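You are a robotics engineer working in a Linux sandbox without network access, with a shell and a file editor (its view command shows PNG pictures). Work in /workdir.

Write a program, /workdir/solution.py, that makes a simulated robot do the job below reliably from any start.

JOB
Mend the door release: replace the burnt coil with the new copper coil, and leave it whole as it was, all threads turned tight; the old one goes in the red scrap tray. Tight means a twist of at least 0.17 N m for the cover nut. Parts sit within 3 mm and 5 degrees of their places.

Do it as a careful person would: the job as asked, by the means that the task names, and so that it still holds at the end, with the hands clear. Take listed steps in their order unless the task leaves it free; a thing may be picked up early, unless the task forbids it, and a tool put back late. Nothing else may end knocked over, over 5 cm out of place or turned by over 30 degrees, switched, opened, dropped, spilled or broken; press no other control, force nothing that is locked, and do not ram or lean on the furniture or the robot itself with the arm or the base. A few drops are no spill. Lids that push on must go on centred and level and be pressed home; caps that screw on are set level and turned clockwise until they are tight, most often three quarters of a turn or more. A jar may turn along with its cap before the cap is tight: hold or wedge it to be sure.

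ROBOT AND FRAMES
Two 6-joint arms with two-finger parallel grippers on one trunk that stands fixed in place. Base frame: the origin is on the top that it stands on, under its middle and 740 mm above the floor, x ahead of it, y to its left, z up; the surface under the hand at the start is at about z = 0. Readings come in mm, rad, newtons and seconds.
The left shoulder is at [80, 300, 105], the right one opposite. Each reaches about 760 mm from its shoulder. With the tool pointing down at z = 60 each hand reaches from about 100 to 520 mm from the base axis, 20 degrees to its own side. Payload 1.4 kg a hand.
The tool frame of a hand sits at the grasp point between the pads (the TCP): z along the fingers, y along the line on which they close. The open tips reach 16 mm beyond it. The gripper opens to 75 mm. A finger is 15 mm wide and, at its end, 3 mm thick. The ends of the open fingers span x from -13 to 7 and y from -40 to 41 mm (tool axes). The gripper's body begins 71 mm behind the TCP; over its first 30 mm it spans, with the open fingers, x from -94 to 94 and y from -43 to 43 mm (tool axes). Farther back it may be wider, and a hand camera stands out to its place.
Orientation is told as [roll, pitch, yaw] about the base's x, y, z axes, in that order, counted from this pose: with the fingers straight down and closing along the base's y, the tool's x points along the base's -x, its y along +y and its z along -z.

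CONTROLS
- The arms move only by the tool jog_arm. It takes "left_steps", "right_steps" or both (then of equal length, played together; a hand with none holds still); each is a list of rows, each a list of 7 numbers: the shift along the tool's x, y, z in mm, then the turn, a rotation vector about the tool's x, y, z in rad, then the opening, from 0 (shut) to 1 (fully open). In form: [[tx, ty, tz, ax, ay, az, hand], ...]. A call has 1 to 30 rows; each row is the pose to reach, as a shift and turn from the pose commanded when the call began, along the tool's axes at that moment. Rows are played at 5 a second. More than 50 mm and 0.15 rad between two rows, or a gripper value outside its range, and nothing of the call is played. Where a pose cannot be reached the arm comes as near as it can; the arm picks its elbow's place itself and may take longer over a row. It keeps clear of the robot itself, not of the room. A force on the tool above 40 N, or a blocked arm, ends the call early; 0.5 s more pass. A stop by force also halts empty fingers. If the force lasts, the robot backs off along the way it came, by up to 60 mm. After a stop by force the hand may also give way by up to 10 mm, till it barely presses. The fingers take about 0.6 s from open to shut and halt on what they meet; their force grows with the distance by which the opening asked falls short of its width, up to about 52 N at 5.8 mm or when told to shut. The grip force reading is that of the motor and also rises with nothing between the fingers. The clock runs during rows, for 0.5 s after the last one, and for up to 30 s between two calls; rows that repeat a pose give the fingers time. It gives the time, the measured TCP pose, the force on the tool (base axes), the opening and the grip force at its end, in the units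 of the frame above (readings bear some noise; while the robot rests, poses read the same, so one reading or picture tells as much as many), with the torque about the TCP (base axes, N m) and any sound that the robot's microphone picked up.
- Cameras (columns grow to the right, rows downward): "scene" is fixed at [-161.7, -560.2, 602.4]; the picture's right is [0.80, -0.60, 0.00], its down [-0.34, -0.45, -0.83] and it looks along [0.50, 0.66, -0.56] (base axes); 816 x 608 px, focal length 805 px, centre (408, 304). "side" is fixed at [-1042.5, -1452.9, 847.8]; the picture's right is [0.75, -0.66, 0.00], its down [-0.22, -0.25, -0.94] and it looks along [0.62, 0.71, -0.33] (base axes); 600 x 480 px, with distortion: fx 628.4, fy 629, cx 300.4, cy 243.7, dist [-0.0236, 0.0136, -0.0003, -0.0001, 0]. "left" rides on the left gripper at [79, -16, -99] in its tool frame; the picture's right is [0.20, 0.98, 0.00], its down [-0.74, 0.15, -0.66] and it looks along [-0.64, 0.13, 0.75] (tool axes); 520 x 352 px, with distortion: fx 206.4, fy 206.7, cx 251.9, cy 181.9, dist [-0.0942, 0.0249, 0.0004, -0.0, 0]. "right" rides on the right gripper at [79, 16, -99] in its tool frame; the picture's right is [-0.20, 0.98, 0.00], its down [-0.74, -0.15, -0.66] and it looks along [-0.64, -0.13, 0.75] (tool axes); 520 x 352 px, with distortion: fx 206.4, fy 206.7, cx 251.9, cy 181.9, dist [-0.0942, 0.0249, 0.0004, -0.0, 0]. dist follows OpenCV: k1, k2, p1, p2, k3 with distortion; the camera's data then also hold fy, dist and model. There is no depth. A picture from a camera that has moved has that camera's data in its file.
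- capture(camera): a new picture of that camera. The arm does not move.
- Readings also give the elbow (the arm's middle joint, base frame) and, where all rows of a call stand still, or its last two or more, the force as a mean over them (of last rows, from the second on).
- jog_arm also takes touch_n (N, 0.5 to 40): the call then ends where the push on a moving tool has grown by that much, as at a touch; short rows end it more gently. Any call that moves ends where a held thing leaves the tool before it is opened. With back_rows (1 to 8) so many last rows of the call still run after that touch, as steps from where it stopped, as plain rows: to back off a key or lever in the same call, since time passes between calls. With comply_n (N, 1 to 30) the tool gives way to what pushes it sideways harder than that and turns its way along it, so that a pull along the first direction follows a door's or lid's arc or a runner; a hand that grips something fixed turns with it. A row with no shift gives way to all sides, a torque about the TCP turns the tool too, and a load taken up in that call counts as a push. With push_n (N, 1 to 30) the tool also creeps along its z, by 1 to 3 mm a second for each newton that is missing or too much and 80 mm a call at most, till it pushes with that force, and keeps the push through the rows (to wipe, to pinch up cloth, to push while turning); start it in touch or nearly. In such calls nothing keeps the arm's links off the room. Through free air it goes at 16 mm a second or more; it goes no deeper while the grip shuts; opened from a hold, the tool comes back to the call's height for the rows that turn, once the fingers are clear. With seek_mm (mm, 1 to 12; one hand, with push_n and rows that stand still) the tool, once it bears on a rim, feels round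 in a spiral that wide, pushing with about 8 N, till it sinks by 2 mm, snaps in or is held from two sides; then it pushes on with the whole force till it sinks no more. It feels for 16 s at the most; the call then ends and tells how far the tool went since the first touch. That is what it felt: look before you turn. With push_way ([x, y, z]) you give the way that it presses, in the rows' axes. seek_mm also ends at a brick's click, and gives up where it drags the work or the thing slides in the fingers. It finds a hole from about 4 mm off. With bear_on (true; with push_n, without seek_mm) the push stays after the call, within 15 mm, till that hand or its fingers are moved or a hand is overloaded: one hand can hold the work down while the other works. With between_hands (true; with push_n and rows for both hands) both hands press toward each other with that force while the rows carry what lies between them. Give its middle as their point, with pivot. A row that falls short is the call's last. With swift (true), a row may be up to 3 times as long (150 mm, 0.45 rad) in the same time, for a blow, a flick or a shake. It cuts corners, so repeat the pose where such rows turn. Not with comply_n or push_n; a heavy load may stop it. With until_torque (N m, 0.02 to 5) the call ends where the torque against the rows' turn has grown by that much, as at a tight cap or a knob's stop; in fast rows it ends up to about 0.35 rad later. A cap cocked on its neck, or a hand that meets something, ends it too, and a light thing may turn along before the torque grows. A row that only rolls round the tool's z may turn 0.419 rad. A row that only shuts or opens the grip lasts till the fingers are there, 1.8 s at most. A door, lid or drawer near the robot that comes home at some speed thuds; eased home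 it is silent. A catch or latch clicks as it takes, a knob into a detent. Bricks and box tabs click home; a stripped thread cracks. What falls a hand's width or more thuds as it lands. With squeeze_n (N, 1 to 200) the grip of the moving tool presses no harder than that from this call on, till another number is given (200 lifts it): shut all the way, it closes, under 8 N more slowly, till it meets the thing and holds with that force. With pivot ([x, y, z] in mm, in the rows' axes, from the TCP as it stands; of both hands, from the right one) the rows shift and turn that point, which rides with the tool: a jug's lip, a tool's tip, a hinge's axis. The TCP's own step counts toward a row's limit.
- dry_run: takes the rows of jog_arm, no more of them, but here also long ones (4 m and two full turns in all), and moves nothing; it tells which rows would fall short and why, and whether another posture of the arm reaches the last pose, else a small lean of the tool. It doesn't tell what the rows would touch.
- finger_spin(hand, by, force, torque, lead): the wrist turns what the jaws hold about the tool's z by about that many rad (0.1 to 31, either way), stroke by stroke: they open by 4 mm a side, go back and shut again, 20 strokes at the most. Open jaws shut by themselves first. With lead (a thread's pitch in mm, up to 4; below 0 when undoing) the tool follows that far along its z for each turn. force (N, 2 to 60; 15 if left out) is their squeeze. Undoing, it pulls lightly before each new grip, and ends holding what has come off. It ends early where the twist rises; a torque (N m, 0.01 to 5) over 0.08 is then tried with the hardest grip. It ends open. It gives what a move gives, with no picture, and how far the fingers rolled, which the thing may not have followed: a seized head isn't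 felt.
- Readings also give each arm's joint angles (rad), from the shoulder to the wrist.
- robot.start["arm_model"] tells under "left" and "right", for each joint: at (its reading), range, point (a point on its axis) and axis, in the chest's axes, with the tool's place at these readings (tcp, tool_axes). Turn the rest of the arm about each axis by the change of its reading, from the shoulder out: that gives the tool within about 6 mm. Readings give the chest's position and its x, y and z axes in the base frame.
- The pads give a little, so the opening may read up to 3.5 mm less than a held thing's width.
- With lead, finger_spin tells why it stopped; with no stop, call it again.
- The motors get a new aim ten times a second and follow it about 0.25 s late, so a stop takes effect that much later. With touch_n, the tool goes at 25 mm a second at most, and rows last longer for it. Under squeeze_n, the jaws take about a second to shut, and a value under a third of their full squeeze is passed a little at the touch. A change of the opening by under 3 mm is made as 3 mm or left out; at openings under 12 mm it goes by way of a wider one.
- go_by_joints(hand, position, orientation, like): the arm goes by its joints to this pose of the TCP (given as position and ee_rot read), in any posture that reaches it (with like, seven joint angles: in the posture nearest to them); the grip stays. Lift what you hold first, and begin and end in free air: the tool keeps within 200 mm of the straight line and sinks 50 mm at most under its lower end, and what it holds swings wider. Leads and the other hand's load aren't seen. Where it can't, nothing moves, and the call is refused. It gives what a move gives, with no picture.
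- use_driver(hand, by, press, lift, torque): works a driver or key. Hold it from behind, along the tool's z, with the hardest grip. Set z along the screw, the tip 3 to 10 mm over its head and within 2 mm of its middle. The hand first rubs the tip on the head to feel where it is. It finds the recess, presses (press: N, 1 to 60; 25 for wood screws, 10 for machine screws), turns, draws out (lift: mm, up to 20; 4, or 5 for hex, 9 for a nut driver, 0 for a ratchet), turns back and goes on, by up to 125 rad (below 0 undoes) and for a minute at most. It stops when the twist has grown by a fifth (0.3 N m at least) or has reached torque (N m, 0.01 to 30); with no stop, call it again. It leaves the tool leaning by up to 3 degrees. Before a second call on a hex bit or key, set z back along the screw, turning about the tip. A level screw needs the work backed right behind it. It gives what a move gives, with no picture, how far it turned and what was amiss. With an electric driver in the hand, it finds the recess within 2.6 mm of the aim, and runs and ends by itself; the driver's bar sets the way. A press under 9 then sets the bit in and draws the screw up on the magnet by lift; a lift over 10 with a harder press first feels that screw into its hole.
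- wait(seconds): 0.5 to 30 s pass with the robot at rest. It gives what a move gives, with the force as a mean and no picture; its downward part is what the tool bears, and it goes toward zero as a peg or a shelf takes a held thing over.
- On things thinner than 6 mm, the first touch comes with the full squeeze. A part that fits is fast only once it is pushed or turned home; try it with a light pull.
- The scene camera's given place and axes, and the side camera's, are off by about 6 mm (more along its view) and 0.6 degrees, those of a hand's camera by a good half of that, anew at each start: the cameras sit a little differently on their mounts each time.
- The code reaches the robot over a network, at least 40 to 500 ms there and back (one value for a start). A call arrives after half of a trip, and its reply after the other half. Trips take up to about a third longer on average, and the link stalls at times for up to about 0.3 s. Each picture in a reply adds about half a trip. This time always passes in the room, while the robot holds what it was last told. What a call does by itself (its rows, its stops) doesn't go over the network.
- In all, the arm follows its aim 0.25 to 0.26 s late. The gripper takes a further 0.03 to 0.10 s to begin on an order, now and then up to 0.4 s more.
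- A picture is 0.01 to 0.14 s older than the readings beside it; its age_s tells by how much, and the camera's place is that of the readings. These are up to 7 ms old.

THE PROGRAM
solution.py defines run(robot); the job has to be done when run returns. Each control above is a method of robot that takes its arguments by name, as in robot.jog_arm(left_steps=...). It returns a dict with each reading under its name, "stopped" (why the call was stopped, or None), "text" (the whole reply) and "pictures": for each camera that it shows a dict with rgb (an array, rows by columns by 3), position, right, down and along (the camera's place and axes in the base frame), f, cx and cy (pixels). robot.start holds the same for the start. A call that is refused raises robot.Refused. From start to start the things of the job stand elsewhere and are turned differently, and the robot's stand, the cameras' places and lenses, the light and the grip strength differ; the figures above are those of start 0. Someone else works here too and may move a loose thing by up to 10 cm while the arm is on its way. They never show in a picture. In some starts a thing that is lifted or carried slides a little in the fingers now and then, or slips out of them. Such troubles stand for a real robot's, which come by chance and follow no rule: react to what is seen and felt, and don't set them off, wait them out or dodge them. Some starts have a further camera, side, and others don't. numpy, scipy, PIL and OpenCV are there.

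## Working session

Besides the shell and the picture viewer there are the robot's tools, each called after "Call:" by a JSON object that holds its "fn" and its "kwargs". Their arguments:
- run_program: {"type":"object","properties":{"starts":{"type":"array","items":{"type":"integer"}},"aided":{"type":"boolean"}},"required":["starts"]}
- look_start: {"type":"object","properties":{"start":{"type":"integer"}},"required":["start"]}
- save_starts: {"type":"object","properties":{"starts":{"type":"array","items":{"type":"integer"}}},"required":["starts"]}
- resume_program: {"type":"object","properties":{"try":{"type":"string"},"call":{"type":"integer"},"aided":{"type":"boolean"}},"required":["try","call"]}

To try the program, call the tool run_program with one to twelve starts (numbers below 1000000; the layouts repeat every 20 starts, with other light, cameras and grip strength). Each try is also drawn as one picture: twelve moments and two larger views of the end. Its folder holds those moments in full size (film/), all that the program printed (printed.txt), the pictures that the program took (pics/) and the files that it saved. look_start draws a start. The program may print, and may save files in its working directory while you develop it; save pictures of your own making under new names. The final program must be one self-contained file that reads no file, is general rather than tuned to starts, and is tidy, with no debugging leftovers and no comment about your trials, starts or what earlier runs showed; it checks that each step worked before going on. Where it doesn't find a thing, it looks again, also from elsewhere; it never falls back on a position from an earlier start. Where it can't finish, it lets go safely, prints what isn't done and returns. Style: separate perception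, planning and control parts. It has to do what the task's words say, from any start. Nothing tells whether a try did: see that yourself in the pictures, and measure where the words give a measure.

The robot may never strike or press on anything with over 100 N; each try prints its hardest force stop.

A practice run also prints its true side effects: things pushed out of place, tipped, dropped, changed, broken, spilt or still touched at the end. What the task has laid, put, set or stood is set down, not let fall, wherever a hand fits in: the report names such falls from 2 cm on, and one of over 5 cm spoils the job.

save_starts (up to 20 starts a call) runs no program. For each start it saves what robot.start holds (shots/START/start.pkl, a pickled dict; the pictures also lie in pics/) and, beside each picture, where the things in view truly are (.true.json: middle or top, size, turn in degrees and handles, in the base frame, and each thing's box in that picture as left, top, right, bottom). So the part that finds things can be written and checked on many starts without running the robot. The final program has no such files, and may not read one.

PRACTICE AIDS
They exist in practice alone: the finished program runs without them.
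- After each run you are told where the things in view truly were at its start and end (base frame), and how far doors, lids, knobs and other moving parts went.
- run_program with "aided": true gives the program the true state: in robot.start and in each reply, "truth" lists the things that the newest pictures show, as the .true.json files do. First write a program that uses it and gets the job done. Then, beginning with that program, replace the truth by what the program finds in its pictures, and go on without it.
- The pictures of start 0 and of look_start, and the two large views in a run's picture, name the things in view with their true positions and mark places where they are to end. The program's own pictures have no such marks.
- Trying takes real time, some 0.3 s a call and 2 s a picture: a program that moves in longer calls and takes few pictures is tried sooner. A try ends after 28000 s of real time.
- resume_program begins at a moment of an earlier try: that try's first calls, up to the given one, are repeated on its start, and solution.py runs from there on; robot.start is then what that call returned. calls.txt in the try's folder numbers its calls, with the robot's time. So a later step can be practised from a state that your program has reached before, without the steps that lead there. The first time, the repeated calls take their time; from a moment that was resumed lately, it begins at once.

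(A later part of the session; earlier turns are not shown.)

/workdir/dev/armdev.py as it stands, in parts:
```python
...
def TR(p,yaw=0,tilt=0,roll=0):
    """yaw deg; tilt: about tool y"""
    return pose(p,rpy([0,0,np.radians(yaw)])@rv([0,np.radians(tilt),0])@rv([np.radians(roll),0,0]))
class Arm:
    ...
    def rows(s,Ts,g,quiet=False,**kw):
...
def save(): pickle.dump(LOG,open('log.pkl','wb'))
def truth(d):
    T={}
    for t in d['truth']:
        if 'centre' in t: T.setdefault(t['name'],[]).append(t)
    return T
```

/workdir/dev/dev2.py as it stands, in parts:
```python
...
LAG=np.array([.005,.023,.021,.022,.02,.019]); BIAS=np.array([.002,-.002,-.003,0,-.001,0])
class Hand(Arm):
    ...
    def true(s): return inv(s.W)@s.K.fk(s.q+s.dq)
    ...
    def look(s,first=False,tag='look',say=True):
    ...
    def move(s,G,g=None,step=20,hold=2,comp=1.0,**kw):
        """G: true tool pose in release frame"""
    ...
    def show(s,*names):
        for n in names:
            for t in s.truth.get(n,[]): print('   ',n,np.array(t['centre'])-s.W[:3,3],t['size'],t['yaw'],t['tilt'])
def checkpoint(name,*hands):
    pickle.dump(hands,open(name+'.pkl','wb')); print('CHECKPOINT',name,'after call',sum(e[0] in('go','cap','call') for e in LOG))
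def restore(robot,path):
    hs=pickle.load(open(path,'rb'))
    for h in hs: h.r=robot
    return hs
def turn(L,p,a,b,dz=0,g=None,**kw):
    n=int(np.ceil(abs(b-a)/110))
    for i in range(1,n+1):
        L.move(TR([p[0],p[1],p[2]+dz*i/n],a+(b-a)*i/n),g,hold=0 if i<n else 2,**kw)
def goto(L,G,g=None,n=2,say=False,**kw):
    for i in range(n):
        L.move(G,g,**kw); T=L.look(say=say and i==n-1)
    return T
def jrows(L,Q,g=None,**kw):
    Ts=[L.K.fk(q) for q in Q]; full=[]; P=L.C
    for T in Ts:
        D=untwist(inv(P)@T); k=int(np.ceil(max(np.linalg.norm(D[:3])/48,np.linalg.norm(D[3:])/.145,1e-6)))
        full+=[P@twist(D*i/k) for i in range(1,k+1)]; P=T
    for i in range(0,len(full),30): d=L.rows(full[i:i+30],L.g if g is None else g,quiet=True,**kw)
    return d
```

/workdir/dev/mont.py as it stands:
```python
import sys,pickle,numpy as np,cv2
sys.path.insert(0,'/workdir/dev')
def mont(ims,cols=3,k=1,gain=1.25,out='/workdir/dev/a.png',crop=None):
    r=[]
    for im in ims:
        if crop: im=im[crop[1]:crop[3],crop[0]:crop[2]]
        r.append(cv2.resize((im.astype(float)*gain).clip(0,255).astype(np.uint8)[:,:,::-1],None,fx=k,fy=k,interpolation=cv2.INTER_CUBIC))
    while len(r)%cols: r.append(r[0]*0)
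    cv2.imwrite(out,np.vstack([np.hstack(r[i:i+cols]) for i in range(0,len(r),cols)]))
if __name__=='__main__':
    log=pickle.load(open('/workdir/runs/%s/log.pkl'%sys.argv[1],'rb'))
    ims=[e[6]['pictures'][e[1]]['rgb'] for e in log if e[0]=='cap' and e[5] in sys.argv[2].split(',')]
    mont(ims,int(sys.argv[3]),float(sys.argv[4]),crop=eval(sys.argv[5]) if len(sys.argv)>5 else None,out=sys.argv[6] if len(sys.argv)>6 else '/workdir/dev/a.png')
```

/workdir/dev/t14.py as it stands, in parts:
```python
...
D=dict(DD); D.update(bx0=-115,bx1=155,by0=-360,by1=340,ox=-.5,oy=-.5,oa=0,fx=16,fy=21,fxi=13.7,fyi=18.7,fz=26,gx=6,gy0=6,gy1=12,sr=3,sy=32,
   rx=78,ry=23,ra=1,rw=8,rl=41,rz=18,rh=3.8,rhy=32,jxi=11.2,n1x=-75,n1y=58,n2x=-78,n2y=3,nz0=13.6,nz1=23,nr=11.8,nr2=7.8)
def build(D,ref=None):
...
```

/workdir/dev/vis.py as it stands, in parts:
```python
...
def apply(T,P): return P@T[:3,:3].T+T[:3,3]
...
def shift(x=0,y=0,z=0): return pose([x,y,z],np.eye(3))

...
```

Call:
{"fn": "resume_program", "kwargs": {"try": "012_start4", "call": 545, "aided": true}}

```text
start 4: the program ran to its end; ended at 1186 s after 42 calls; force stops 0; side effects: release coil is still touched; picture: runs/013_start4/film.png
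truly, at the start (base frame, mm): copper coil middle [402.0, 213.0, 22.0], turned 16.0 degrees; release cover middle [285.0, 60.0, 41.0], turned -90.0 degrees; cover nut middle [285.0, 92.0, 70.0], turned -90.0 degrees; cover nut middle [285.0, 28.0, 70.0], turned -90.0 degrees; red scrap tray top [305.0, -215.0, 12.0], turned -90.0 degrees; red scrap tray middle [305.0, -215.0, 22.0], turned -90.0 degrees; yellow duster middle [567.0, -372.0, 21.0], its own corners [[652.0, -328.0, 1.0], [613.0, -416.0, 1.0], [617.0, -401.0, 3.0], [511.0, -282.0, 1.0]], 22% lying open; release leaflet middle [560.0, 101.0, 133.0], turned -89.0 degrees; orange t-shirt middle [567.0, 483.0, 44.0], its own corners (two of the hem, then the upper outer ends) [[473.0, 475.0, 4.0], [577.0, 502.0, 2.0], [486.0, 354.0, 12.0], [498.0, 542.0, 1.0]], the middle of its top edge [677.0, 451.0, 4.0], 12% lying open; repair board middle [305.0, 50.0, 8.0], turned -90.0 degrees; release body middle [285.0, 30.0, 40.0], turned -90.0 degrees
truly, at the end (base frame, mm): copper coil middle [286.0, 59.0, 43.0], turned -89.0 degrees; coil retainer middle [363.0, 83.0, 13.0], turned -89.0 degrees; release cover middle [229.0, 276.0, 29.0], turned -89.0 degrees; cover nut middle [210.0, 118.0, 16.0], turned -95.0 degrees; cover nut middle [207.0, 63.0, 16.0], turned -39.0 degrees; burnt coil middle [339.0, 311.0, 22.0], turned -90.0 degrees; red scrap tray top [305.0, -215.0, 12.0], turned -90.0 degrees; repair board middle [305.0, 50.0, 8.0], turned -90.0 degrees; release body middle [284.0, 29.0, 40.0], turned -90.0 degrees; red scrap tray middle [305.0, -215.0, 22.0], turned -90.0 degrees; yellow duster middle [567.0, -372.0, 21.0], its own corners [[652.0, -328.0, 1.0], [613.0, -416.0, 1.0], [617.0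, -401.0, 3.0], [511.0, -282.0, 1.0]], 22% lying open; release leaflet middle [561.0, 100.0, 133.0], turned -89.0 degrees
[-0.      0.008   0.0491 -0.0571 -0.     -0.    ]
n 3
[-4.4  4.1 -1.2 -4.8 -9.6 -0.6] [ 3.1  1.7 -1.3] [ 13.3 -13.6  18.2 -26.1  14.7 -24.3]
[  1.9   2.7   7.  -12.2  -2.6   8.7] [ 1.7  1.4 -2.6] [ 12.5 -14.1  18.4 -26.6  13.  -23.8]
[ 0.   4.3  2.2 -6.8 -8.5  1.8] [ 1.8  1.3 -2.1] [ 12.6 -14.4  19.1 -26.9  13.8 -24. ]
[-2.5  2.6  5.1 -8.2 -5.6 -1.4] [ 2.7  2.3 -2.1] [ 12.2 -14.4  18.7 -27.3  12.8 -23.8]
[ 0.3  8.5  3.1 -9.6 -7.2  1.8] [ 1.9  1.  -4.7] [ 12.1 -10.9  18.6 -27.2  11.2 -24.2]
[ 0.7  7.6  3.2 -9.8 -8.3  3.4] [ 2.   0.6 -3.5] [ 12.2 -12.5  16.8 -25.9  12.9 -24.1]
[ -7.6   4.4   7.4 -12.7  -8.   -0.7] [ 3.9  3.1 -3.2] [ 12.2 -14.   17.7 -25.8  13.6 -24.9]
n 6
[ 2.2  3.3  4.2 -9.3 -3.3  4. ] [ 2.   1.3 -2.1] [ 11.9 -14.1  18.4 -26.7  13.  -24.7]
[  0.2  -3.5  14.9 -14.6  -8.1   3.9] [ 1.   2.2 -2.6] [ 12.1 -13.2  17.2 -25.9  13.  -25.7]
[ 3.5 -1.2 10.  -9.  -2.2  5.4] [ 0.9  2.1 -1.8] [ 11.7 -13.5  17.  -25.6  12.2 -24.9]
[ 2.4  0.2  5.6 -6.  -4.4  4.3] [ 0.7  1.6 -1.7] [ 12.6 -13.   18.  -26.1  10.8 -25. ]
[ 0.3  3.   4.9 -8.7 -9.1 -1. ] [ 1.6  1.4 -2.4] [ 12.  -14.1  18.7 -26.4  13.  -23.8]
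[-0.9  3.5  4.5 -9.5 -7.   1.4] [ 2.4  1.4 -2.3] [ 12.7 -12.6  16.3 -25.2  13.8 -24.9]
[-3.4 -2.3  9.9 -9.4 -7.3 -0.3] [ 2.1  2.9 -1.8] [ 12.1 -12.7  16.7 -25.6  12.2 -24.7]
n 14
[ -1.5   5.3   0.9 -10.3  -5.1   0.3] [ 3.5  0.8 -2.2] [ 12.6 -13.1  17.6 -26.3  13.2 -25.4]
[ 1.6  4.4  1.6 -6.3 -8.5  3.3] [ 1.4  0.6 -1.9] [ 12.9 -13.7  18.  -26.6  13.8 -24.7]
[ -0.2   4.7   4.5 -11.6  -7.5   1.5] [ 2.2  1.3 -2.8] [ 12.1 -14.9  19.2 -26.1  12.8 -25.7]
[-0.7  2.1  4.9 -8.  -2.9  2.6] [ 2.4  2.1 -1.8] [ 12.2 -13.1  16.9 -25.3  12.2 -24.2]
[ 0.1  2.9  3.6 -7.3 -6.9  2. ] [ 2.   1.4 -1.8] [ 12.2 -13.9  17.8 -26.5  13.3 -24.2]
[ -0.7  -1.2  10.9 -14.3  -7.5   0.5] [ 2.   1.7 -2.4] [ 12.4 -12.9  16.6 -25.3  13.3 -23.9]
[  1.    2.8   7.8 -13.5  -6.2   8.5] [ 1.8  1.2 -2.9] [ 11.6 -14.2  18.1 -26.3  12.2 -25.3]
CHECKPOINT c after call 42
```

```bash
cd /workdir; cat > solution.py <<'E'
import sys; sys.path.insert(0,'/workdir/dev')
from dev2 import *
import t14
def run(robot):
  try:
    L,=restore(robot,'/workdir/runs/012_start4/c.pkl')
    L.parts=t14.build(pickle.load(open('/workdir/dev/D3.pkl','rb')))
    L.extra=[([box(-21,21,-16,16,6,39,(1,1,1),trust=-1)],np.eye(4))]
    rng=np.random.default_rng(0)
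    tip=lambda T:np.round(apply(T,np.array([0,0,36.5])),1)
    for i in range(24):
        o=rng.uniform(-2.2,2.2,2)
        G=TR([o[0]-1.5,o[1]-1,68],-90)
        qT=L.K.ik(L.W@G,L.q)-L.dq; up=L.K.ik(L.W@shift(0,0,15)@G,L.q)-L.dq
        V=qT-up; D=V.copy(); D[[0,4,5]]=[.02,-.02,.02]; D=np.sign(D)*np.maximum(np.abs(D),.02); sg=np.sign(D)
        q0=qT-D+BIAS; n=5
        L.move(shift(0,0,80-L.true()[2,3])@L.true(),hold=0)
        jrows(L,[q0-LAG*sg]*3+[q0+LAG*sg]+[q0+LAG*sg+D*k/n for k in range(1,n+1)]+[q0+LAG*sg+D]*2)
        A=L.look(say=False); qc=L.qc.copy()
        jrows(L,[qc+V*k/8*1.2 for k in range(1,9)]+[qc+V*1.2]*3)
        B=L.look(say=False)
        print(tip(A),tip(B),L.F,np.array(L.truth['copper coil'][0]['centre'])-[285,60,0],L.truth['copper coil'][0]['tilt'])
  finally: 
    checkpoint('c',L); save()
E
```

```text
(no output)
```

Call:
{"fn": "resume_program", "kwargs": {"try": "012_start4", "call": 545, "aided": true}}

```text
start 4: the program ran to its end; ended at 1299 s after 120 calls; force stops 0; side effects: release coil is still touched; picture: runs/014_start4/film.png
truly, at the start (base frame, mm): copper coil middle [402.0, 213.0, 22.0], turned 16.0 degrees; release cover middle [285.0, 60.0, 41.0], turned -90.0 degrees; cover nut middle [285.0, 92.0, 70.0], turned -90.0 degrees; cover nut middle [285.0, 28.0, 70.0], turned -90.0 degrees; red scrap tray top [305.0, -215.0, 12.0], turned -90.0 degrees; red scrap tray middle [305.0, -215.0, 22.0], turned -90.0 degrees; yellow duster middle [567.0, -372.0, 21.0], its own corners [[652.0, -328.0, 1.0], [613.0, -416.0, 1.0], [617.0, -401.0, 3.0], [511.0, -282.0, 1.0]], 22% lying open; release leaflet middle [560.0, 101.0, 133.0], turned -89.0 degrees; orange t-shirt middle [567.0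, 483.0, 44.0], its own corners (two of the hem, then the upper outer ends) [[473.0, 475.0, 4.0], [577.0, 502.0, 2.0], [486.0, 354.0, 12.0], [498.0, 542.0, 1.0]], the middle of its top edge [677.0, 451.0, 4.0], 12% lying open; repair board middle [305.0, 50.0, 8.0], turned -90.0 degrees; release body middle [285.0, 30.0, 40.0], turned -90.0 degrees
truly, at the end (base frame, mm): copper coil middle [280.0, 59.0, 42.0], turned -90.0 degrees; coil retainer middle [363.0, 83.0, 13.0], turned -89.0 degrees; release cover middle [229.0, 276.0, 29.0], turned -89.0 degrees; cover nut middle [210.0, 118.0, 16.0], turned -95.0 degrees; cover nut middle [207.0, 63.0, 16.0], turned -39.0 degrees; burnt coil middle [339.0, 311.0, 22.0], turned -90.0 degrees; red scrap tray top [305.0, -215.0, 12.0], turned -90.0 degrees; repair board middle [305.0, 50.0, 8.0], turned -90.0 degrees; release body middle [284.0, 29.0, 40.0], turned -90.0 degrees; red scrap tray middle [305.0, -215.0, 22.0], turned -90.0 degrees; yellow duster middle [567.0, -372.0, 21.0], its own corners [[652.0, -328.0, 1.0], [613.0, -416.0, 1.0], [617.0, -401.0, 3.0], [511.0, -282.0, 1.0]], 22% lying open; release leaflet middle [561.0, 100.0, 133.0], turned -89.0 degrees
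[ 1.4 -0.7 29. ] [-0.1 -0.2 19.6] [ 4.4 -3.6 11.4] [ 0. -1. 34.] 0
[-3.5 -5.  27.9] [-3.3 -5.1 27. ] [ 4.7 -3.4 15.6] [-4. -6. 42.] 0
[-0.9 -1.2 28.1] [-0.4 -0.3 18.9] [ 5.6 -4.6 10.8] [-1. -1. 34.] 0
[-3.1 -1.9 27.1] [-0.3 -0.1 18.8] [ 2.4 -3.   9.9] [-1. -1. 34.] 0
[-2.6  0.9 28.2] [-0.4 -0.2 18.6] [ 4.3 -2.4  9.6] [-1. -1. 34.] 0
[-0.9 -4.7 28.9] [-1.6 -3.  25.5] [ 4.8 -3.7 13.4] [-2. -4. 41.] 3
[-1.1 -4.6 28.6] [-1.2 -4.5 25.1] [ 5.2 -4.2 14.8] [-2. -6. 41.] 4
[-0.7 -3.3 28.8] [-0.7 -3.4 24.7] [ 4.4 -4.5 13.6] [-1. -5. 41.] 5
[-0.9 -1.8 27.8] [-0.5 -0.2 17.4] [ 3.2 -2.5 10. ] [-1. -1. 34.] 0
[-3.  -2.3 28.6] [-0.5 -0.3 17.5] [ 3.4 -2.5  8.5] [-1. -1. 34.] 1
[-5.3 -2.7 28.8] [-5.1 -2.9 25. ] [ 4.7 -5.  14.4] [-6. -3. 42.] 1
[-1.9 -1.3 28.4] [-0.5 -0.5 17. ] [1.  0.5 4.9] [-1. -1. 34.] 0
[-3.8 -1.3 26.4] [-0.5 -0.2 16.8] [ 1.6 -1.   7.9] [-1. -1. 34.] 0
[-2.2 -0.6 27.6] [-0.6 -0.4 16.7] [ 1.7 -1.8  5.7] [-1. -1. 34.] 0
[-1.6  0.1 27.5] [-0.5 -0.4 16.6] [ 1.2 -0.1  7.2] [-1. -1. 34.] 0
[-1.2 -4.1 28.1] [-0.5 -0.2 16.6] [ 2.4 -0.2  8. ] [-1. -1. 34.] 0
[-4.8 -0.9 29.9] [-4.6 -1.4 24.2] [ 4.5 -5.1 12.5] [-5. -2. 42.] 1
[-3.4 -1.6 26.6] [-0.4 -0.1 16.2] [ 1.6 -0.6  7.6] [-1. -1. 34.] 0
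[-2.9 -0.8 29.1] [-3.8 -0.6 23.8] [ 5.  -4.8 13.3] [-4. -1. 42.] 1
[-1.7 -2.3 27.3] [-0.5 -0.4 15.9] [ 1.3 -0.7  6. ] [-1. -1. 34.] 0
[-2.2 -1.5 29.8] [-0.5 -0.5 15.8] [ 3.7 -1.2  7.1] [-1. -1. 34.] 0
[-2.3 -2.3 28.7] [-0.5 -0.4 15.8] [ 1.6 -0.8  7.3] [-1. -1. 34.] 0
[-4.3  1.1 28.3] [-4.1  0.8 23.5] [ 5.5 -4.6 12.7] [-5.  0. 42.] 1
[-4.7 -0.9 27.3] [-4.8 -0.9 23.4] [ 4.2 -4.4 13.6] [-5. -1. 42.] 1
CHECKPOINT c after call 120
```

```bash
cd /workdir
cat > solution.py <<'E'
import sys; sys.path.insert(0,'/workdir/dev')
from dev2 import *
import t14
def trials(L,name,h,z,n,depth,span):
    rng=np.random.default_rng(1)
    tip=lambda T:np.round(apply(T,np.array([0,0,h])),1)
    for i in range(n+1):
        o=rng.uniform(-span,span,2)*(i<n)
        goto(L,TR([o[0],o[1],z+6],-90),n=1)
        L.move(TR([o[0],o[1],z],-90)); A=L.look(say=False); qc=L.qc.copy()
        V=L.K.ik(L.W@shift(0,0,-depth)@A,L.q)-L.dq-L.q
        jrows(L,[qc+V*k/10 for k in range(1,11)]+[qc+V]*3)
        B=L.look(say=False,tag='in'); t=L.truth[name][0]
        print(tip(A),tip(B),L.F,np.array(t['centre'])-[285,60,0],t['tilt'],t['yaw'])
        if i<n: L.move(shift(0,0,z+6-L.true()[2,3])@L.true(),hold=0)
def run(robot):
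  try:
    L,=restore(robot,'/workdir/runs/012_start4/c.pkl')
    P=t14.build(pickle.load(open('/workdir/dev/D3.pkl','rb'))); L.parts=P
    L.extra=[([box(-21,21,-16,16,6,39,(1,1,1),trust=-1)],np.eye(4))]
    L.move(TR([0,0,50],-90)); L.look(); L.rows([L.C]*4,0.6); L.move(TR([0,0,100],-90)); L.extra=[]
    L.parts=P+[box(-13,13,-18,18,20,48,(1,1,1),trust=-1)]; L.look(tag='coilin'); L.show('copper coil')
    goto(L,TR([78.6,23.8,90],-89.4)); goto(L,TR([78.6,23.8,45],-89.4)); goto(L,TR([78.6,23.8,26],-89.4),say=True)
    L.rows([L.C]*6,0.0,squeeze_n=30); T=L.look(); h=T[2,3]-8
    L.parts=P[:-7]+P[-4:]+[box(-13,13,-18,18,20,48,(1,1,1),trust=-1)]; L.extra=[([box(-44,44,-11,11,h-13,h+3,(1,1,1),trust=-1)],np.eye(4))]
    L.move(TR([78,23,105],-90)); L.look(); goto(L,TR([0,0,105],-90))
    trials(L,'coil retainer',h,74+h,20,33,3)
    L.rows([L.C]*4,0.5); L.move(TR([0,0,110],-90)); L.extra=[]; L.parts=L.parts+[box(-8,8,-41,41,48,58,t14.BLUE)]; L.look(tag='barin'); L.show('coil retainer')
  finally: 
    checkpoint('c',L); save()
E
```

```text
(no output)
```

Call:
{"fn": "resume_program", "kwargs": {"try": "012_start4", "call": 545, "aided": true}}

```text
start 4: the program ran to its end; ended at 1326 s after 174 calls; force stops 0; side effects: none; picture: runs/015_start4/film.png
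truly, at the start (base frame, mm): copper coil middle [402.0, 213.0, 22.0], turned 16.0 degrees; release cover middle [285.0, 60.0, 41.0], turned -90.0 degrees; cover nut middle [285.0, 92.0, 70.0], turned -90.0 degrees; cover nut middle [285.0, 28.0, 70.0], turned -90.0 degrees; red scrap tray top [305.0, -215.0, 12.0], turned -90.0 degrees; red scrap tray middle [305.0, -215.0, 22.0], turned -90.0 degrees; yellow duster middle [567.0, -372.0, 21.0], its own corners [[652.0, -328.0, 1.0], [613.0, -416.0, 1.0], [617.0, -401.0, 3.0], [511.0, -282.0, 1.0]], 22% lying open; release leaflet middle [560.0, 101.0, 133.0], turned -89.0 degrees; orange t-shirt middle [567.0, 483.0, 44.0], its own corners (two of the hem, then the upper outer ends) [[473.0, 475.0, 4.0], [577.0, 502.0, 2.0], [486.0, 354.0, 12.0], [498.0, 542.0, 1.0]], the middle of its top edge [677.0, 451.0, 4.0], 12% lying open; repair board middle [305.0, 50.0, 8.0], turned -90.0 degrees; release body middle [285.0, 30.0, 40.0], turned -90.0 degrees
truly, at the end (base frame, mm): copper coil middle [285.0, 59.0, 34.0], turned -89.0 degrees; coil retainer middle [285.0, 60.0, 53.0], turned -89.0 degrees; release cover middle [229.0, 276.0, 29.0], turned -89.0 degrees; cover nut middle [210.0, 118.0, 16.0], turned -95.0 degrees; cover nut middle [207.0, 63.0, 16.0], turned -39.0 degrees; burnt coil middle [339.0, 311.0, 22.0], turned -90.0 degrees; red scrap tray top [305.0, -215.0, 12.0], turned -90.0 degrees; release body middle [285.0, 29.0, 40.0], turned -90.0 degrees; repair board middle [305.0, 50.0, 8.0], turned -90.0 degrees; red scrap tray middle [305.0, -215.0, 22.0], turned -90.0 degrees; yellow duster middle [567.0, -372.0, 21.0], its own corners [[652.0, -328.0, 1.0], [613.0, -416.0, 1.0], [617.0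, -401.0, 3.0], [511.0, -282.0, 1.0]], 22% lying open; release leaflet middle [561.0, 100.0, 133.0], turned -89.0 degrees
t t 1099.3 cmd [286.5  67.   39.9] err [ 0.8 -4.5  8. ] dq [-0.005 -0.006 -0.029  0.02  -0.023  0.002] F [ 1.  -0.5  3. ] w 44.8 None []
look [  2.9  -1.7 100.3] [  0.    0.1 -90. ] jump [ 0.7 -1.3 -1.3] good 0.93 n 414
    copper coil [ 0.  0. 34.] [36.0, 26.0, 28.0] -89.0 0
look [79.6 23.4 26.9] [  0.1   0.  -89.3] jump [ 0.4 -0.7 -0.5] good 0.81 n 307
left t 1118.5 cmd [365.5  83.5  41.1] err [ -1.6   3.2 -12.4] dq [-0.003  0.025  0.015 -0.013  0.003  0.001] F [-0.3  0.6  0.4] w 15.2 None []
look [80.  23.4 27.5] [  0.1   0.  -89.2] jump [ 0.3  0.2 -0.2] good 0.73 n 258
look [ 76.8  25.  103.7] [ -0.5   0.3 -89.9] jump [0.3 0.7 0.2] good 0.91 n 318
[-0.2  1.6 72.7] [ 0.1  1.5 72.3] [ 1.5 -5.5 16.8] [-1.  2. 77.] 2 -90.0
[-3.2  2.5 73.9] [-2.9  2.6 72.1] [ 2.4 -3.5 17.6] [-4.  3. 77.] 2 -90.0
[-1.5 -1.6 73.8] [-0.7 -0.5 48.7] [ 5.  -5.7  5.5] [-1.  0. 53.] 2 -90.0
[-0.3 -0.4 72.8] [ 0.7 -1.7 48.4] [ 0.1 -1.6  5.7] [ 0. -1. 53.] 1 -90.0
[-0.4 -2.  71.3] [ 0.1 -1.6 48.6] [ 4.7 -4.9  5.6] [ 0. -1. 53.] 2 -90.0
[-0.3  0.1 74. ] [ 0.7 -1.8 48.4] [-0.2  0.5  2.5] [ 0. -1. 53.] 1 -90.0
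[-2.8  3.9 73.6] [-2.5  4.2 72.1] [ 1.1 -3.5 19.6] [-3.  4. 77.] 2 -90.0
[-0.8 -1.1 70.9] [-0.4 -0.2 48.2] [ 4.3 -6.8  6.2] [-1.  0. 53.] 1 -90.0
[-2.   1.2 73.5] [-0.5  0.3 47.3] [ 1.4 -1.7  9.6] [-1.  0. 53.] 0 -90.0
[-2.8 -0.4 72.6] [-2.6 -0.6 70.9] [ 0.5 -2.8 22.1] [-3.  0. 77.] 1 -90.0
[ 0.3 -1.9 70.5] [ 0.8 -1.5 47.2] [ 4.8 -6.8  4.4] [ 0. -1. 53.] 1 -90.0
[-1.2  1.5 72.5] [-0.6  1.2 70.8] [ 1.2 -4.5 16.1] [-2.  2. 77.] 2 -90.0
[ 1.1  2.  75. ] [ 1.1  2.5 70.7] [ 2.6 -2.8 19.5] [ 0.  3. 77.] 2 -89.0
[-1.  -1.  73.6] [ 0.4 -1.6 47.6] [0.8 0.3 2.4] [ 0. -1. 54.] 1 -90.0
[-2.7  3.1 72.1] [-2.4  2.9 70.5] [ 0.9 -4.3 18.5] [-3.  3. 77.] 2 -90.0
[ 0.3 -1.6 69.3] [ 0.1 -1.5 46.9] [ 5.5 -6.7  5.4] [ 0. -1. 53.] 2 -90.0
[-1.2  1.7 71.6] [-0.7  1.7 70.3] [ 2.9 -4.8 15.8] [-2.  2. 77.] 2 -89.0
[-0.   1.4 71.5] [ 0.1  1.4 70.3] [ 1.5 -4.9 16.5] [-1.  2. 77.] 2 -89.0
[-3.6  1.5 72.2] [-3.4  1.3 70. ] [ 1.6 -3.2 17.6] [-4.  2. 77.] 2 -90.0
[-2.  -3.8 73.1] [-1.5 -3.7 70. ] [ 2.8 -5.4 15. ] [-2. -3. 77.] 2 -90.0
[-1.5 -0.3 73.2] [ 0.7  0.  46.5] [ 3.6 -6.1  4.9] [ 0.  0. 53.] 2 -89.0
left t 1323.8 cmd [287.2  64.8  63.8] err [-0.8 -0.5  2.7] dq [ 0.004  0.012 -0.025  0.028  0.003  0.002] F [-0.5  0.3 -0.3] w 37.2 None []
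look [  0.1  -1.1 109.8] [ -0.3  -0.  -89.9] jump [ 1.6 -0.  -0.4] good 0.88 n 353
    coil retainer [ 0.  0. 53.] [82.0, 16.0, 10.0] -89.0 0
CHECKPOINT c after call 174
```

```bash
cd /workdir
python - <<'E'
s=open('/workdir/solution.py').read()
s=s[:s.index('def run')]+'''def run(robot):
  try:
    L,=restore(robot,'/workdir/runs/015_start4/c.pkl')
    L.move(TR([-56,216,110],-89),1.0); L.look(tag='coverparked')
    L.move(TR([-56,170,110],-89),1.0); L.look(tag='coverparked')
    L.move(TR([-20,216,110],0),1.0); L.look(tag='coverparked')
    goto(L,TR([-55,215,80],-89)); goto(L,TR([-55,215,46],-89),say=True)
    L.rows([L.C]*6,0.0,squeeze_n=30); T=L.look(tag='coverheld'); h=T[2,3]-50
    L.extra=[([box(-58,58,-30,30,h-3,h+45,(1,1,1),trust=-1)],np.eye(4))]
    L.move(TR([-55,215,125],-90)); L.look(tag='coverheld'); goto(L,TR([0,0,125],-90),say=True); L.show('release cover')
    goto(L,TR([0,0,100],-90),say=True); L.show('release cover')
    trials(L,'release cover',h,78+h,20,26,3)
    L.rows([L.C]*4,1.0); L.move(TR([0,0,110],-90)); L.extra=[]; L.parts=L.parts+COVER; L.look(tag='coverin'); L.show('release cover')
  finally: 
    checkpoint('c',L); save()
'''
open('/workdir/solution.py','w').write(s)
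E
```

```text
(no output)
```

Call:
{"fn": "resume_program", "kwargs": {"try": "015_start4", "call": 719, "aided": true}}

```text
start 4: the program ran to its end; ended at 1565 s after 175 calls; force stops 0; side effects: none; picture: runs/016_start4/film.png
truly, at the start (base frame, mm): copper coil middle [402.0, 213.0, 22.0], turned 16.0 degrees; release cover middle [285.0, 60.0, 41.0], turned -90.0 degrees; cover nut middle [285.0, 92.0, 70.0], turned -90.0 degrees; cover nut middle [285.0, 28.0, 70.0], turned -90.0 degrees; red scrap tray top [305.0, -215.0, 12.0], turned -90.0 degrees; red scrap tray middle [305.0, -215.0, 22.0], turned -90.0 degrees; yellow duster middle [567.0, -372.0, 21.0], its own corners [[652.0, -328.0, 1.0], [613.0, -416.0, 1.0], [617.0, -401.0, 3.0], [511.0, -282.0, 1.0]], 22% lying open; release leaflet middle [560.0, 101.0, 133.0], turned -89.0 degrees; orange t-shirt middle [567.0, 483.0, 44.0], its own corners (two of the hem, then the upper outer ends) [[473.0, 475.0, 4.0], [577.0, 502.0, 2.0], [486.0, 354.0, 12.0], [498.0, 542.0, 1.0]], the middle of its top edge [677.0, 451.0, 4.0], 12% lying open; repair board middle [305.0, 50.0, 8.0], turned -90.0 degrees; release body middle [285.0, 30.0, 40.0], turned -90.0 degrees
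truly, at the end (base frame, mm): copper coil middle [286.0, 60.0, 34.0], turned -89.0 degrees; coil retainer middle [286.0, 61.0, 53.0], turned -90.0 degrees; release cover middle [284.0, 66.0, 55.0], turned -89.0 degrees; cover nut middle [210.0, 118.0, 16.0], turned -95.0 degrees; cover nut middle [207.0, 63.0, 16.0], turned -39.0 degrees; burnt coil middle [340.0, 311.0, 22.0], turned -90.0 degrees; red scrap tray top [305.0, -215.0, 12.0], turned -90.0 degrees; release body middle [285.0, 30.0, 40.0], turned -90.0 degrees; repair board middle [305.0, 50.0, 8.0], turned -90.0 degrees; red scrap tray middle [305.0, -215.0, 22.0], turned -90.0 degrees; yellow duster middle [567.0, -372.0, 21.0], its own corners [[652.0, -328.0, 1.0], [613.0, -416.0, 1.0], [617.0, -401.0, 3.0], [511.0, -282.0, 1.0]], 22% lying open; release leaflet middle [561.0, 100.0, 133.0], turned -89.0 degrees
6  48.8] [  1.1  -0.6 -89.1] jump [-0.5  0.3 -0.2] good 0.97 n 31
left t 1353.5 cmd [242.  271.4  54. ] err [-9.4  2.2 -5.3] dq [ 0.004  0.013  0.015  0.018 -0.004  0.001] F [-1.1 -0.5  0.3] w 54.0 None []
look [-51.9 212.9  49.4] [  1.1  -0.7 -89. ] jump [-0.1  0.1  0. ] good 1.00 n 36
look [-56.  215.5 127. ] [  0.6  -0.5 -90.4] jump [ 0.5 -0.9  0.5] good 0.96 n 59
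look [ -0.7  -1.9 121.7] [ -0.7   0.7 -90.1] jump [-1.  -1.2 -0.5] good 0.91 n 204
    release cover [ -2.   3. 101.] [108.0, 54.0, 42.0] -89.0 2
look [-0.7 -0.2 94.4] [ -0.2   0.4 -90.5] jump [ 0.6 -0.8 -0.1] good 0.94 n 198
    release cover [-2.  5. 73.] [108.0, 54.0, 42.0] -90.0 1
[ 2.5 -2.3 77.8] [ 3.4 -3.1 76.6] [ 2.8 -4.5 16.1] [ 3.  1. 55.] 1 -89.0
[-3.2  5.  77.8] [-3.   5.1 76.4] [ 2.5 -4.9 13.9] [-3.  9. 55.] 1 -90.0
[-0.7 -1.  76.7] [-0.8 -0.9 76.3] [ 4.8 -4.5 12.1] [-1.  3. 55.] 2 -89.0
[-0.9 -3.9 75.1] [ 0.9 -3.8 62.4] [ 4.5 -7.2  7.1] [ 1.  1. 41.] 1 -89.0
[-0.7 -4.5 75.3] [-0.7 -3.8 62.5] [ 5.  -7.1  7.1] [-1.  1. 41.] 1 -90.0
[-0.3  1.2 76.7] [-0.3  1.4 76.1] [ 3.2 -5.5 16.4] [ 0.  6. 55.] 1 -89.0
[-1.1  2.5 76.9] [-1.1  2.8 75.9] [ 3.5 -4.  13.9] [-1.  7. 55.] 2 -89.0
[-1.8  1.6 77.1] [-1.7  1.7 75.8] [ 3.7 -3.5 15.9] [-2.  6. 55.] 1 -90.0
[-3.4 -0.5 76.7] [-3.2 -0.7 75.6] [ 3.5 -6.1 13.4] [-3.  4. 55.] 2 -89.0
[-5.3 -1.6 76.2] [-5.2 -1.3 75.4] [ 0.9 -5.2 15.8] [-5.  3. 55.] 1 -90.0
[ 1.2  0.  76.2] [ 1.   0.1 75.5] [ 2.7 -5.  16.5] [ 1.  5. 55.] 2 -89.0
[-1.7  3.5 75.7] [-1.6  3.6 75.3] [ 2.  -4.7 16.5] [-2.  8. 55.] 2 -89.0
[ 0.   0.7 75.9] [ 0.1  1.  75.2] [ 3.  -5.4 13.4] [ 0.  5. 55.] 1 -89.0
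[ 0.3 -0.4 76.1] [ 0.3 -0.4 75.2] [ 3.2 -4.9 12.4] [ 1.  4. 55.] 2 -90.0
[-5.5  4.1 76. ] [-5.5  4.2 75. ] [ 2.  -4.6 15.6] [-6.  9. 55.] 1 -89.0
[-1.5 -1.  75.7] [-1.5 -0.9 74.9] [ 3.9 -5.9 12.9] [-1.  4. 55.] 2 -89.0
[-0.9  1.5 76.9] [-0.8  1.7 74.7] [ 1.7 -5.6 15.7] [-1.  6. 55.] 1 -90.0
[-2.2  4.2 75.5] [-2.2  4.3 74.6] [ 0.5 -2.4 17.2] [-2.  9. 55.] 1 -89.0
[-3.3  0.4 76.4] [-3.4  0.7 74.3] [ 3.5 -3.6 15.5] [-3.  5. 55.] 2 -90.0
[-2.8 -3.9 75.7] [-2.6 -3.8 74.1] [ 2.7 -5.3 12.1] [-3.  1. 55.] 2 -89.0
[-1.1  1.  75.3] [-1.3  1.1 74.1] [ 2.9 -4.5 14.9] [-1.  6. 55.] 2 -89.0
left t 1562.9 cmd [287.5  67.   48.2] err [-2.1 -2.1  6.4] dq [ 0.003 -0.013 -0.011  0.017 -0.014 -0.01 ] F [-0.5 -0.9  3.2] w 74.9 None []
look [  0.1  -0.6 110. ] [  0.1   0.1 -90.2] jump [ 0.4 -1.2 -1.4] good 0.80 n 247
    release cover [-1.  6. 55.] [108.0, 54.0, 42.0] -89.0 2
CHECKPOINT c after call 175
```

```bash
cd /workdir; python - <<'E'
s=open('/workdir/solution.py').read()
s=s[:s.index('def run')]+'''def run(robot):
  try:
    L,=restore(robot,'/workdir/runs/016_start4/c.pkl')
    L.parts=L.parts[:-1]; L.extra=[([box(-62,62,-33,33,-5,60,(1,1,1),trust=-1)],np.eye(4))]
    goto(L,TR([-1,6,80],-89.5)); L.rows([L.C]*6,0.0,squeeze_n=30); T=L.look(); off=np.array(L.truth['release cover'][0]['centre'])-[285,60,0]-T[:3,3]
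    for k in range(5):
        goto(L,TR([-off[0],-off[1],86],-90),n=3,say=True); L.show('release cover')
        A=L.true(); qc=L.qc.copy(); V=L.K.ik(L.W@shift(0,0,-32)@A,L.q)-L.dq-L.q
        jrows(L,[qc+V*k/10 for k in range(1,11)]+[qc+V]*3); L.look(); L.show('release cover')
        if L.truth['release cover'][0]['centre'][2]<43: break
    L.rows([L.C]*4,1.0); L.move(TR([0,0,110],-90)); L.extra=[]; L.parts=L.parts+COVER; L.look(tag='coverin'); L.show('release cover')
    L.move(TR([-75,58,100],-90),0.55); L.look(tag='nutparked')
    goto(L,TR([-75,58,50],-90)); goto(L,TR([-75,58,28],-90),n=3,say=True)
    L.rows([L.C]*6,0.0,squeeze_n=25); T=L.look(tag='nutheld'); h=T[2,3]-8; L.show('cover nut')
    L.parts=L.parts[:-7]+L.parts[-5:]; L.extra=[([box(-14,14,-14,14,h-18,h+2,(1,1,1),trust=-1)],np.eye(4))]
    L.move(TR([-75,58,110],-90)); L.look(tag='nutheld'); L.move(TR([0,32,110],50)); L.look(tag='nutheld'); L.show('cover nut')
    checkpoint('c0',L)
    rng=np.random.default_rng(1); z=75+h
    tip=lambda T:np.round(apply(T,np.array([0,0,h])),1)
    for i in range(20):
        o=rng.uniform(-3,3,2)
        goto(L,TR([o[0],32+o[1],z+6],50),n=1)
        L.move(TR([o[0],32+o[1],z],50)); A=L.look(say=False); qc=L.qc.copy()
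        V=L.K.ik(L.W@shift(0,0,-14)@A,L.q)-L.dq-L.q
        jrows(L,[qc+V*k/8 for k in range(1,9)]+[qc+V]*3)
        B=L.look(say=False,tag='in'); t=max(L.truth['cover nut'],key=lambda t:t['centre'][2])
        print(tip(A),tip(B),L.F,np.array(t['centre'])-[285,60,0],t['tilt'],t['yaw'])
        L.move(shift(0,0,z+6-L.true()[2,3])@L.true(),hold=0)
  finally: 
    checkpoint('c',L); save()
'''
open('/workdir/solution.py','w').write(s)
E
```

```text
(no output)
```

Call:
{"fn": "resume_program", "kwargs": {"try": "016_start4", "call": 894, "aided": true}}

```text
start 4: the program ran to its end; ended at 1802 s after 184 calls; force stops 0; side effects: release thumb0 is still touched; picture: runs/017_start4/film.png
truly, at the start (base frame, mm): copper coil middle [402.0, 213.0, 22.0], turned 16.0 degrees; release cover middle [285.0, 60.0, 41.0], turned -90.0 degrees; cover nut middle [285.0, 92.0, 70.0], turned -90.0 degrees; cover nut middle [285.0, 28.0, 70.0], turned -90.0 degrees; red scrap tray top [305.0, -215.0, 12.0], turned -90.0 degrees; red scrap tray middle [305.0, -215.0, 22.0], turned -90.0 degrees; yellow duster middle [567.0, -372.0, 21.0], its own corners [[652.0, -328.0, 1.0], [613.0, -416.0, 1.0], [617.0, -401.0, 3.0], [511.0, -282.0, 1.0]], 22% lying open; release leaflet middle [560.0, 101.0, 133.0], turned -89.0 degrees; orange t-shirt middle [567.0, 483.0, 44.0], its own corners (two of the hem, then the upper outer ends) [[473.0, 475.0, 4.0], [577.0, 502.0, 2.0], [486.0, 354.0, 12.0], [498.0, 542.0, 1.0]], the middle of its top edge [677.0, 451.0, 4.0], 12% lying open; repair board middle [305.0, 50.0, 8.0], turned -90.0 degrees; release body middle [285.0, 30.0, 40.0], turned -90.0 degrees
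truly, at the end (base frame, mm): copper coil middle [284.0, 60.0, 34.0], turned -90.0 degrees; coil retainer middle [284.0, 60.0, 53.0], turned -90.0 degrees; release cover middle [284.0, 59.0, 41.0], turned -90.0 degrees; cover nut middle [285.0, 92.0, 76.0], turned 32.0 degrees; cover nut middle [207.0, 63.0, 16.0], turned -39.0 degrees; burnt coil middle [340.0, 311.0, 22.0], turned -90.0 degrees; red scrap tray top [305.0, -215.0, 12.0], turned -90.0 degrees; repair board middle [305.0, 50.0, 8.0], turned -90.0 degrees; release body middle [285.0, 30.0, 40.0], turned -90.0 degrees; red scrap tray middle [305.0, -215.0, 22.0], turned -90.0 degrees; yellow duster middle [567.0, -372.0, 21.0], its own corners [[652.0, -328.0, 1.0], [613.0, -416.0, 1.0], [617.0, -401.0, 3.0], [511.0, -282.0, 1.0]], 22% lying open; release leaflet middle [561.0, 100.0, 133.0], turned -89.0 degrees
dq [-0.002 -0.016 -0.005  0.015  0.014 -0.004] F [ 0.2 -0.3  2.8] w 74.9 None []
look [ -3.3   2.2 110.9] [ -0.   -0.2 -89.5] jump [-0.3 -1.4 -0.9] good 0.90 n 251
    release cover [ 0. -2. 41.] [108.0, 54.0, 42.0] -90.0 0
look [-78.2  58.9 103.7] [  0.2  -0.6 -89.6] jump [-1.7  0.2  2.2] good 0.88 n 204
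look [-74.8  58.3  27.9] [  0.1   0.1 -90.2] jump [ 0.8 -0.8  0.1] good 0.86 n 135
left t 1614.3 cmd [211.  120.1  29.1] err [-0.   2.2 -1. ] dq [-0.001 -0.018  0.022 -0.017  0.003 -0.015] F [-3.5  3.8 -0.4] w 22.4 None []
look [-75.2  58.6  28.1] [ -0.    0.2 -90. ] jump [-0.4  0.6  0.1] good 0.78 n 107
    cover nut [-75.  58.  16.] [23.0, 23.0, 16.0] -95.0 0
    cover nut [-78.   3.  16.] [23.0, 23.0, 16.0] -39.0 0
look [-74.4  57.8 111.1] [  0.2  -0.3 -90.3] jump [ 0.1 -0.6  0.1] good 0.86 n 150
look [ -4.8  34.7 109.1] [ 0.7 -0.4 49.9] jump [-0.6  0.2 -0. ] good 0.78 n 230
    cover nut [-5. 34. 98.] [23.0, 23.0, 16.0] 45.0 1
    cover nut [-78.   3.  16.] [23.0, 23.0, 16.0] -39.0 0
CHECKPOINT c0 after call 44
[ 0.3 35.3 74.8] [-0.  35.  71.3] [ 5.6 -0.7 10.8] [ 0. 35. 80.] 1 46.0
[-4.4 36.6 71.9] [-4.1 36.2 71.3] [ 3.3 -0.4 14.5] [-4. 36. 80.] 0 44.0
[-1.3 33.1 75.7] [ 0.3 32.  67.2] [ 4.8 -2.4  9.4] [ 0. 32. 76.] 0 44.0
[ 1.3 31.6 73.4] [-0.2 33.  67.2] [ 4.5 -1.6  9.8] [ 0. 32. 76.] 0 44.0
[ 0.2 31.  74.4] [-0.1 30.5 71.3] [ 3.3  0.3 14.9] [ 0. 30. 80.] 2 43.0
[ 2.2 33.7 73.2] [ 1.8 33.8 71.6] [ 3.8 -1.6 15.1] [ 2. 33. 80.] 1 44.0
[-1.2 32.9 73.6] [-0.3 32.9 67.5] [ 4.1 -2.5 12.9] [ 0. 32. 76.] 0 43.0
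[-0.4 31.4 71.6] [-0.5 32.6 67.6] [ 4.2 -2.1 12.5] [ 0. 32. 76.] 0 43.0
[-3.7 31.4 73.5] [-5.3 29.9 70.7] [ 3.  -1.7 13.2] [-5. 30. 79.] 9 41.0
[-1.8 31.  72. ] [-1.7 31.  67.2] [ 4.2 -1.8 10.6] [ 0. 32. 76.] 0 37.0
[-1.9 30.8 70.2] [-1.8 31.4 67.8] [ 4.3 -4.3 -1. ] [ 0. 32. 76.] 0 37.0
[-1.7 31.2 68.2] [-1.6 30.9 68.2] [ 4.5 -5.9  4.6] [ 0. 32. 76.] 0 36.0
[-1.8 31.2 69. ] [-1.7 31.2 68.5] [ 5.6 -6.7  1.5] [ 0. 32. 76.] 0 35.0
[-1.8 31.1 70.3] [-1.2 31.6 68.5] [ 6.2 -3.9  0.8] [ 0. 32. 76.] 0 34.0
[-1.5 31.3 69. ] [-1.4 30.9 69. ] [ 5.9 -4.8  5.3] [ 0. 32. 76.] 0 34.0
[-1.5 30.  72.4] [-1.  31.5 69.4] [ 3.2 -1.6  0.6] [ 0. 32. 76.] 0 33.0
[-1.3 31.4 69.8] [-1.2 31.1 69.7] [ 5.2 -4.   5.5] [ 0. 33. 76.] 0 33.0
[-1.5 31.4 70.2] [-1.1 31.3 70.1] [ 5.4 -7.   5.8] [ 0. 33. 76.] 0 32.0
[-1.4 31.8 70.3] [-1.  31.5 70.2] [ 7.6 -4.5  6.4] [ 0. 32. 76.] 0 32.0
[-1.4 31.2 72.2] [-1.4 31.7 70.4] [ 5.8 -4.3  5.3] [-1. 32. 76.] 0 32.0
CHECKPOINT c after call 184
```

```bash
cd /workdir
cat > solution.py <<'E'
import sys; sys.path.insert(0,'/workdir/dev')
from dev2 import *
def nut(L):
    t=max(L.truth['cover nut'],key=lambda t:t['centre'][2]); return t['centre'][2],t['yaw']
def say(L,t): print(t,'lag6 %.0f'%((L.qc-L.q)[5]*1000),'q6 %.3f'%L.q[5],'Mz',L.d['left_ft_torque'][2],'w',L.w,L.d['left_grasp_force'])
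def run(robot):
  try:
    L,=restore(robot,'/workdir/runs/017_start4/c.pkl')
    z=87
    for i in range(11):
        L.rows([L.C]*3,0.55,quiet=True)
        turn(L,[0,32,z],-140 if i else 50,60); L.look(say=False); L.move(TR([0,32,z],60))
        L.rows([L.C]*6,0.0,squeeze_n=10,quiet=True)
        turn(L,[0,32,z],60,-135,-.5); L.look(say=False); z-=.5; say(L,nut(L))
    L.rows([L.C]*3,0.55,quiet=True)
    turn(L,[0,32,z],-135,60); L.look(say=False); L.move(TR([0,32,z],60)); checkpoint('c0',L)
    L.rows([L.C]*6,0.0,squeeze_n=10,quiet=True)
    for a in range(50,-140,-10):
        L.move(TR([0,32,z],a)); L.look(say=False); say(L,(a,nut(L)))
  finally: 
    checkpoint('c',L); save()
E
```

```text
(no output)
```

Call:
{"fn": "resume_program", "kwargs": {"try": "017_start4", "call": 1078, "aided": true}}

```text
start 4: the program ran to its end; ended at 2175 s after 142 calls; force stops 0; side effects: release thumb0 is still touched; picture: runs/018_start4/film.png
truly, at the start (base frame, mm): copper coil middle [402.0, 213.0, 22.0], turned 16.0 degrees; release cover middle [285.0, 60.0, 41.0], turned -90.0 degrees; cover nut middle [285.0, 92.0, 70.0], turned -90.0 degrees; cover nut middle [285.0, 28.0, 70.0], turned -90.0 degrees; red scrap tray top [305.0, -215.0, 12.0], turned -90.0 degrees; red scrap tray middle [305.0, -215.0, 22.0], turned -90.0 degrees; yellow duster middle [567.0, -372.0, 21.0], its own corners [[652.0, -328.0, 1.0], [613.0, -416.0, 1.0], [617.0, -401.0, 3.0], [511.0, -282.0, 1.0]], 22% lying open; release leaflet middle [560.0, 101.0, 133.0], turned -89.0 degrees; orange t-shirt middle [567.0, 483.0, 44.0], its own corners (two of the hem, then the upper outer ends) [[473.0, 475.0, 4.0], [577.0, 502.0, 2.0], [486.0, 354.0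, 12.0], [498.0, 542.0, 1.0]], the middle of its top edge [677.0, 451.0, 4.0], 12% lying open; repair board middle [305.0, 50.0, 8.0], turned -90.0 degrees; release body middle [285.0, 30.0, 40.0], turned -90.0 degrees
truly, at the end (base frame, mm): release cover middle [284.0, 59.0, 41.0], turned -90.0 degrees; cover nut middle [285.0, 92.0, 70.0], turned 39.0 degrees; cover nut middle [207.0, 63.0, 16.0], turned -39.0 degrees; burnt coil middle [340.0, 311.0, 22.0], turned -90.0 degrees; red scrap tray top [305.0, -215.0, 12.0], turned -90.0 degrees; repair board middle [305.0, 50.0, 8.0], turned -90.0 degrees; release body middle [285.0, 30.0, 40.0], turned -90.0 degrees; red scrap tray middle [305.0, -215.0, 22.0], turned -90.0 degrees; yellow duster middle [567.0, -372.0, 21.0], its own corners [[652.0, -328.0, 1.0], [613.0, -416.0, 1.0], [617.0, -401.0, 3.0], [511.0, -282.0, 1.0]], 22% lying open; release leaflet middle [561.0, 100.0, 133.0], turned -89.0 degrees
(75.0, -161.0) lag6 -33 q6 -1.437 Mz 0.12 w 22.0 13.4
(75.0, 7.0) lag6 -28 q6 -1.441 Mz 0.14 w 22.4 10.6
(74.0, 173.0) lag6 -29 q6 -1.440 Mz 0.13 w 22.4 10.9
(74.0, -20.0) lag6 -28 q6 -1.440 Mz 0.11 w 22.4 9.4
(73.0, 148.0) lag6 -29 q6 -1.440 Mz 0.11 w 22.4 11.0
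(73.0, -47.0) lag6 -28 q6 -1.441 Mz 0.12 w 22.8 11.2
(72.0, 119.0) lag6 -30 q6 -1.438 Mz 0.09 w 22.4 8.7
(72.0, -73.0) lag6 -30 q6 -1.438 Mz 0.14 w 22.0 12.8
(71.0, 93.0) lag6 -31 q6 -1.437 Mz 0.09 w 22.4 12.3
(71.0, -100.0) lag6 -30 q6 -1.439 Mz 0.11 w 22.4 9.5
(70.0, 66.0) lag6 -22 q6 -1.448 Mz 0.14 w 22.0 12.3
CHECKPOINT c0 after call 103
(50, (70.0, 56.0)) lag6 -24 q6 1.497 Mz 0.1 w 22.4 12.5
(40, (70.0, 49.0)) lag6 -28 q6 1.332 Mz 0.17 w 22.4 12.5
(30, (70.0, 47.0)) lag6 -29 q6 1.164 Mz 0.2 w 22.0 10.8
(20, (70.0, 43.0)) lag6 -31 q6 1.005 Mz 0.23 w 22.4 10.7
(10, (70.0, 41.0)) lag6 -31 q6 0.845 Mz 0.18 w 22.4 10.5
(0, (70.0, 41.0)) lag6 -33 q6 0.689 Mz 0.17 w 22.4 12.4
(-10, (70.0, 41.0)) lag6 -25 q6 0.528 Mz 0.15 w 22.4 12.9
(-20, (70.0, 41.0)) lag6 -27 q6 0.374 Mz 0.16 w 22.4 10.8
(-30, (70.0, 41.0)) lag6 -31 q6 0.226 Mz 0.22 w 22.4 10.9
(-40, (70.0, 40.0)) lag6 -33 q6 0.069 Mz 0.23 w 22.4 12.6
(-50, (70.0, 40.0)) lag6 -25 q6 -0.089 Mz 0.2 w 22.8 12.3
(-60, (70.0, 40.0)) lag6 -27 q6 -0.235 Mz 0.2 w 22.4 11.6
(-70, (70.0, 40.0)) lag6 -28 q6 -0.386 Mz 0.23 w 22.4 10.6
(-80, (70.0, 40.0)) lag6 -27 q6 -0.541 Mz 0.24 w 22.0 10.1
(-90, (70.0, 40.0)) lag6 -24 q6 -0.702 Mz 0.21 w 22.4 11.8
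(-100, (70.0, 39.0)) lag6 -28 q6 -0.857 Mz 0.16 w 22.4 12.5
(-110, (70.0, 39.0)) lag6 -24 q6 -1.021 Mz 0.18 w 22.4 10.8
(-120, (70.0, 39.0)) lag6 -29 q6 -1.181 Mz 0.29 w 22.4 10.1
(-130, (70.0, 39.0)) lag6 -28 q6 -1.350 Mz 0.21 w 22.4 11.4
CHECKPOINT c after call 142
```

```bash
cd /workdir
cat > solution.py <<'E'
import sys; sys.path.insert(0,'/workdir/dev')
from dev2 import *
def nut(L):
    t=max(L.truth['cover nut'],key=lambda t:t['centre'][2]); return t['centre'][2],t['yaw']
def run(robot):
  try:
    L,=restore(robot,'/workdir/runs/018_start4/c.pkl')
    z=81; a=-130
    for S in (20,30,40,200):
        L.rows([L.C]*3,0.55,quiet=True)
        turn(L,[0,32,z],a,20); L.look(say=False); L.move(TR([0,32,z],20))
        L.rows([L.C]*6,0.0,squeeze_n=S,quiet=True); print('S',S,L.w,L.d['left_grasp_force'])
        for a in range(15,-50,-5):
            d=L.move(TR([0,32,z],a)); M=[d['left_ft_torque'][2]]+[robot.wait(seconds=.5)['left_ft_torque'][2] for _ in range(3)]
            L.look(say=False); print(a,nut(L),'lag6 %.0f'%((L.qc-L.q)[5]*1000),M,'%.3f'%np.mean(M),d.get('sound',''))
    print(d['text'])
  finally: 
    checkpoint('c',L); save()
E
```

```text
(no output)
```

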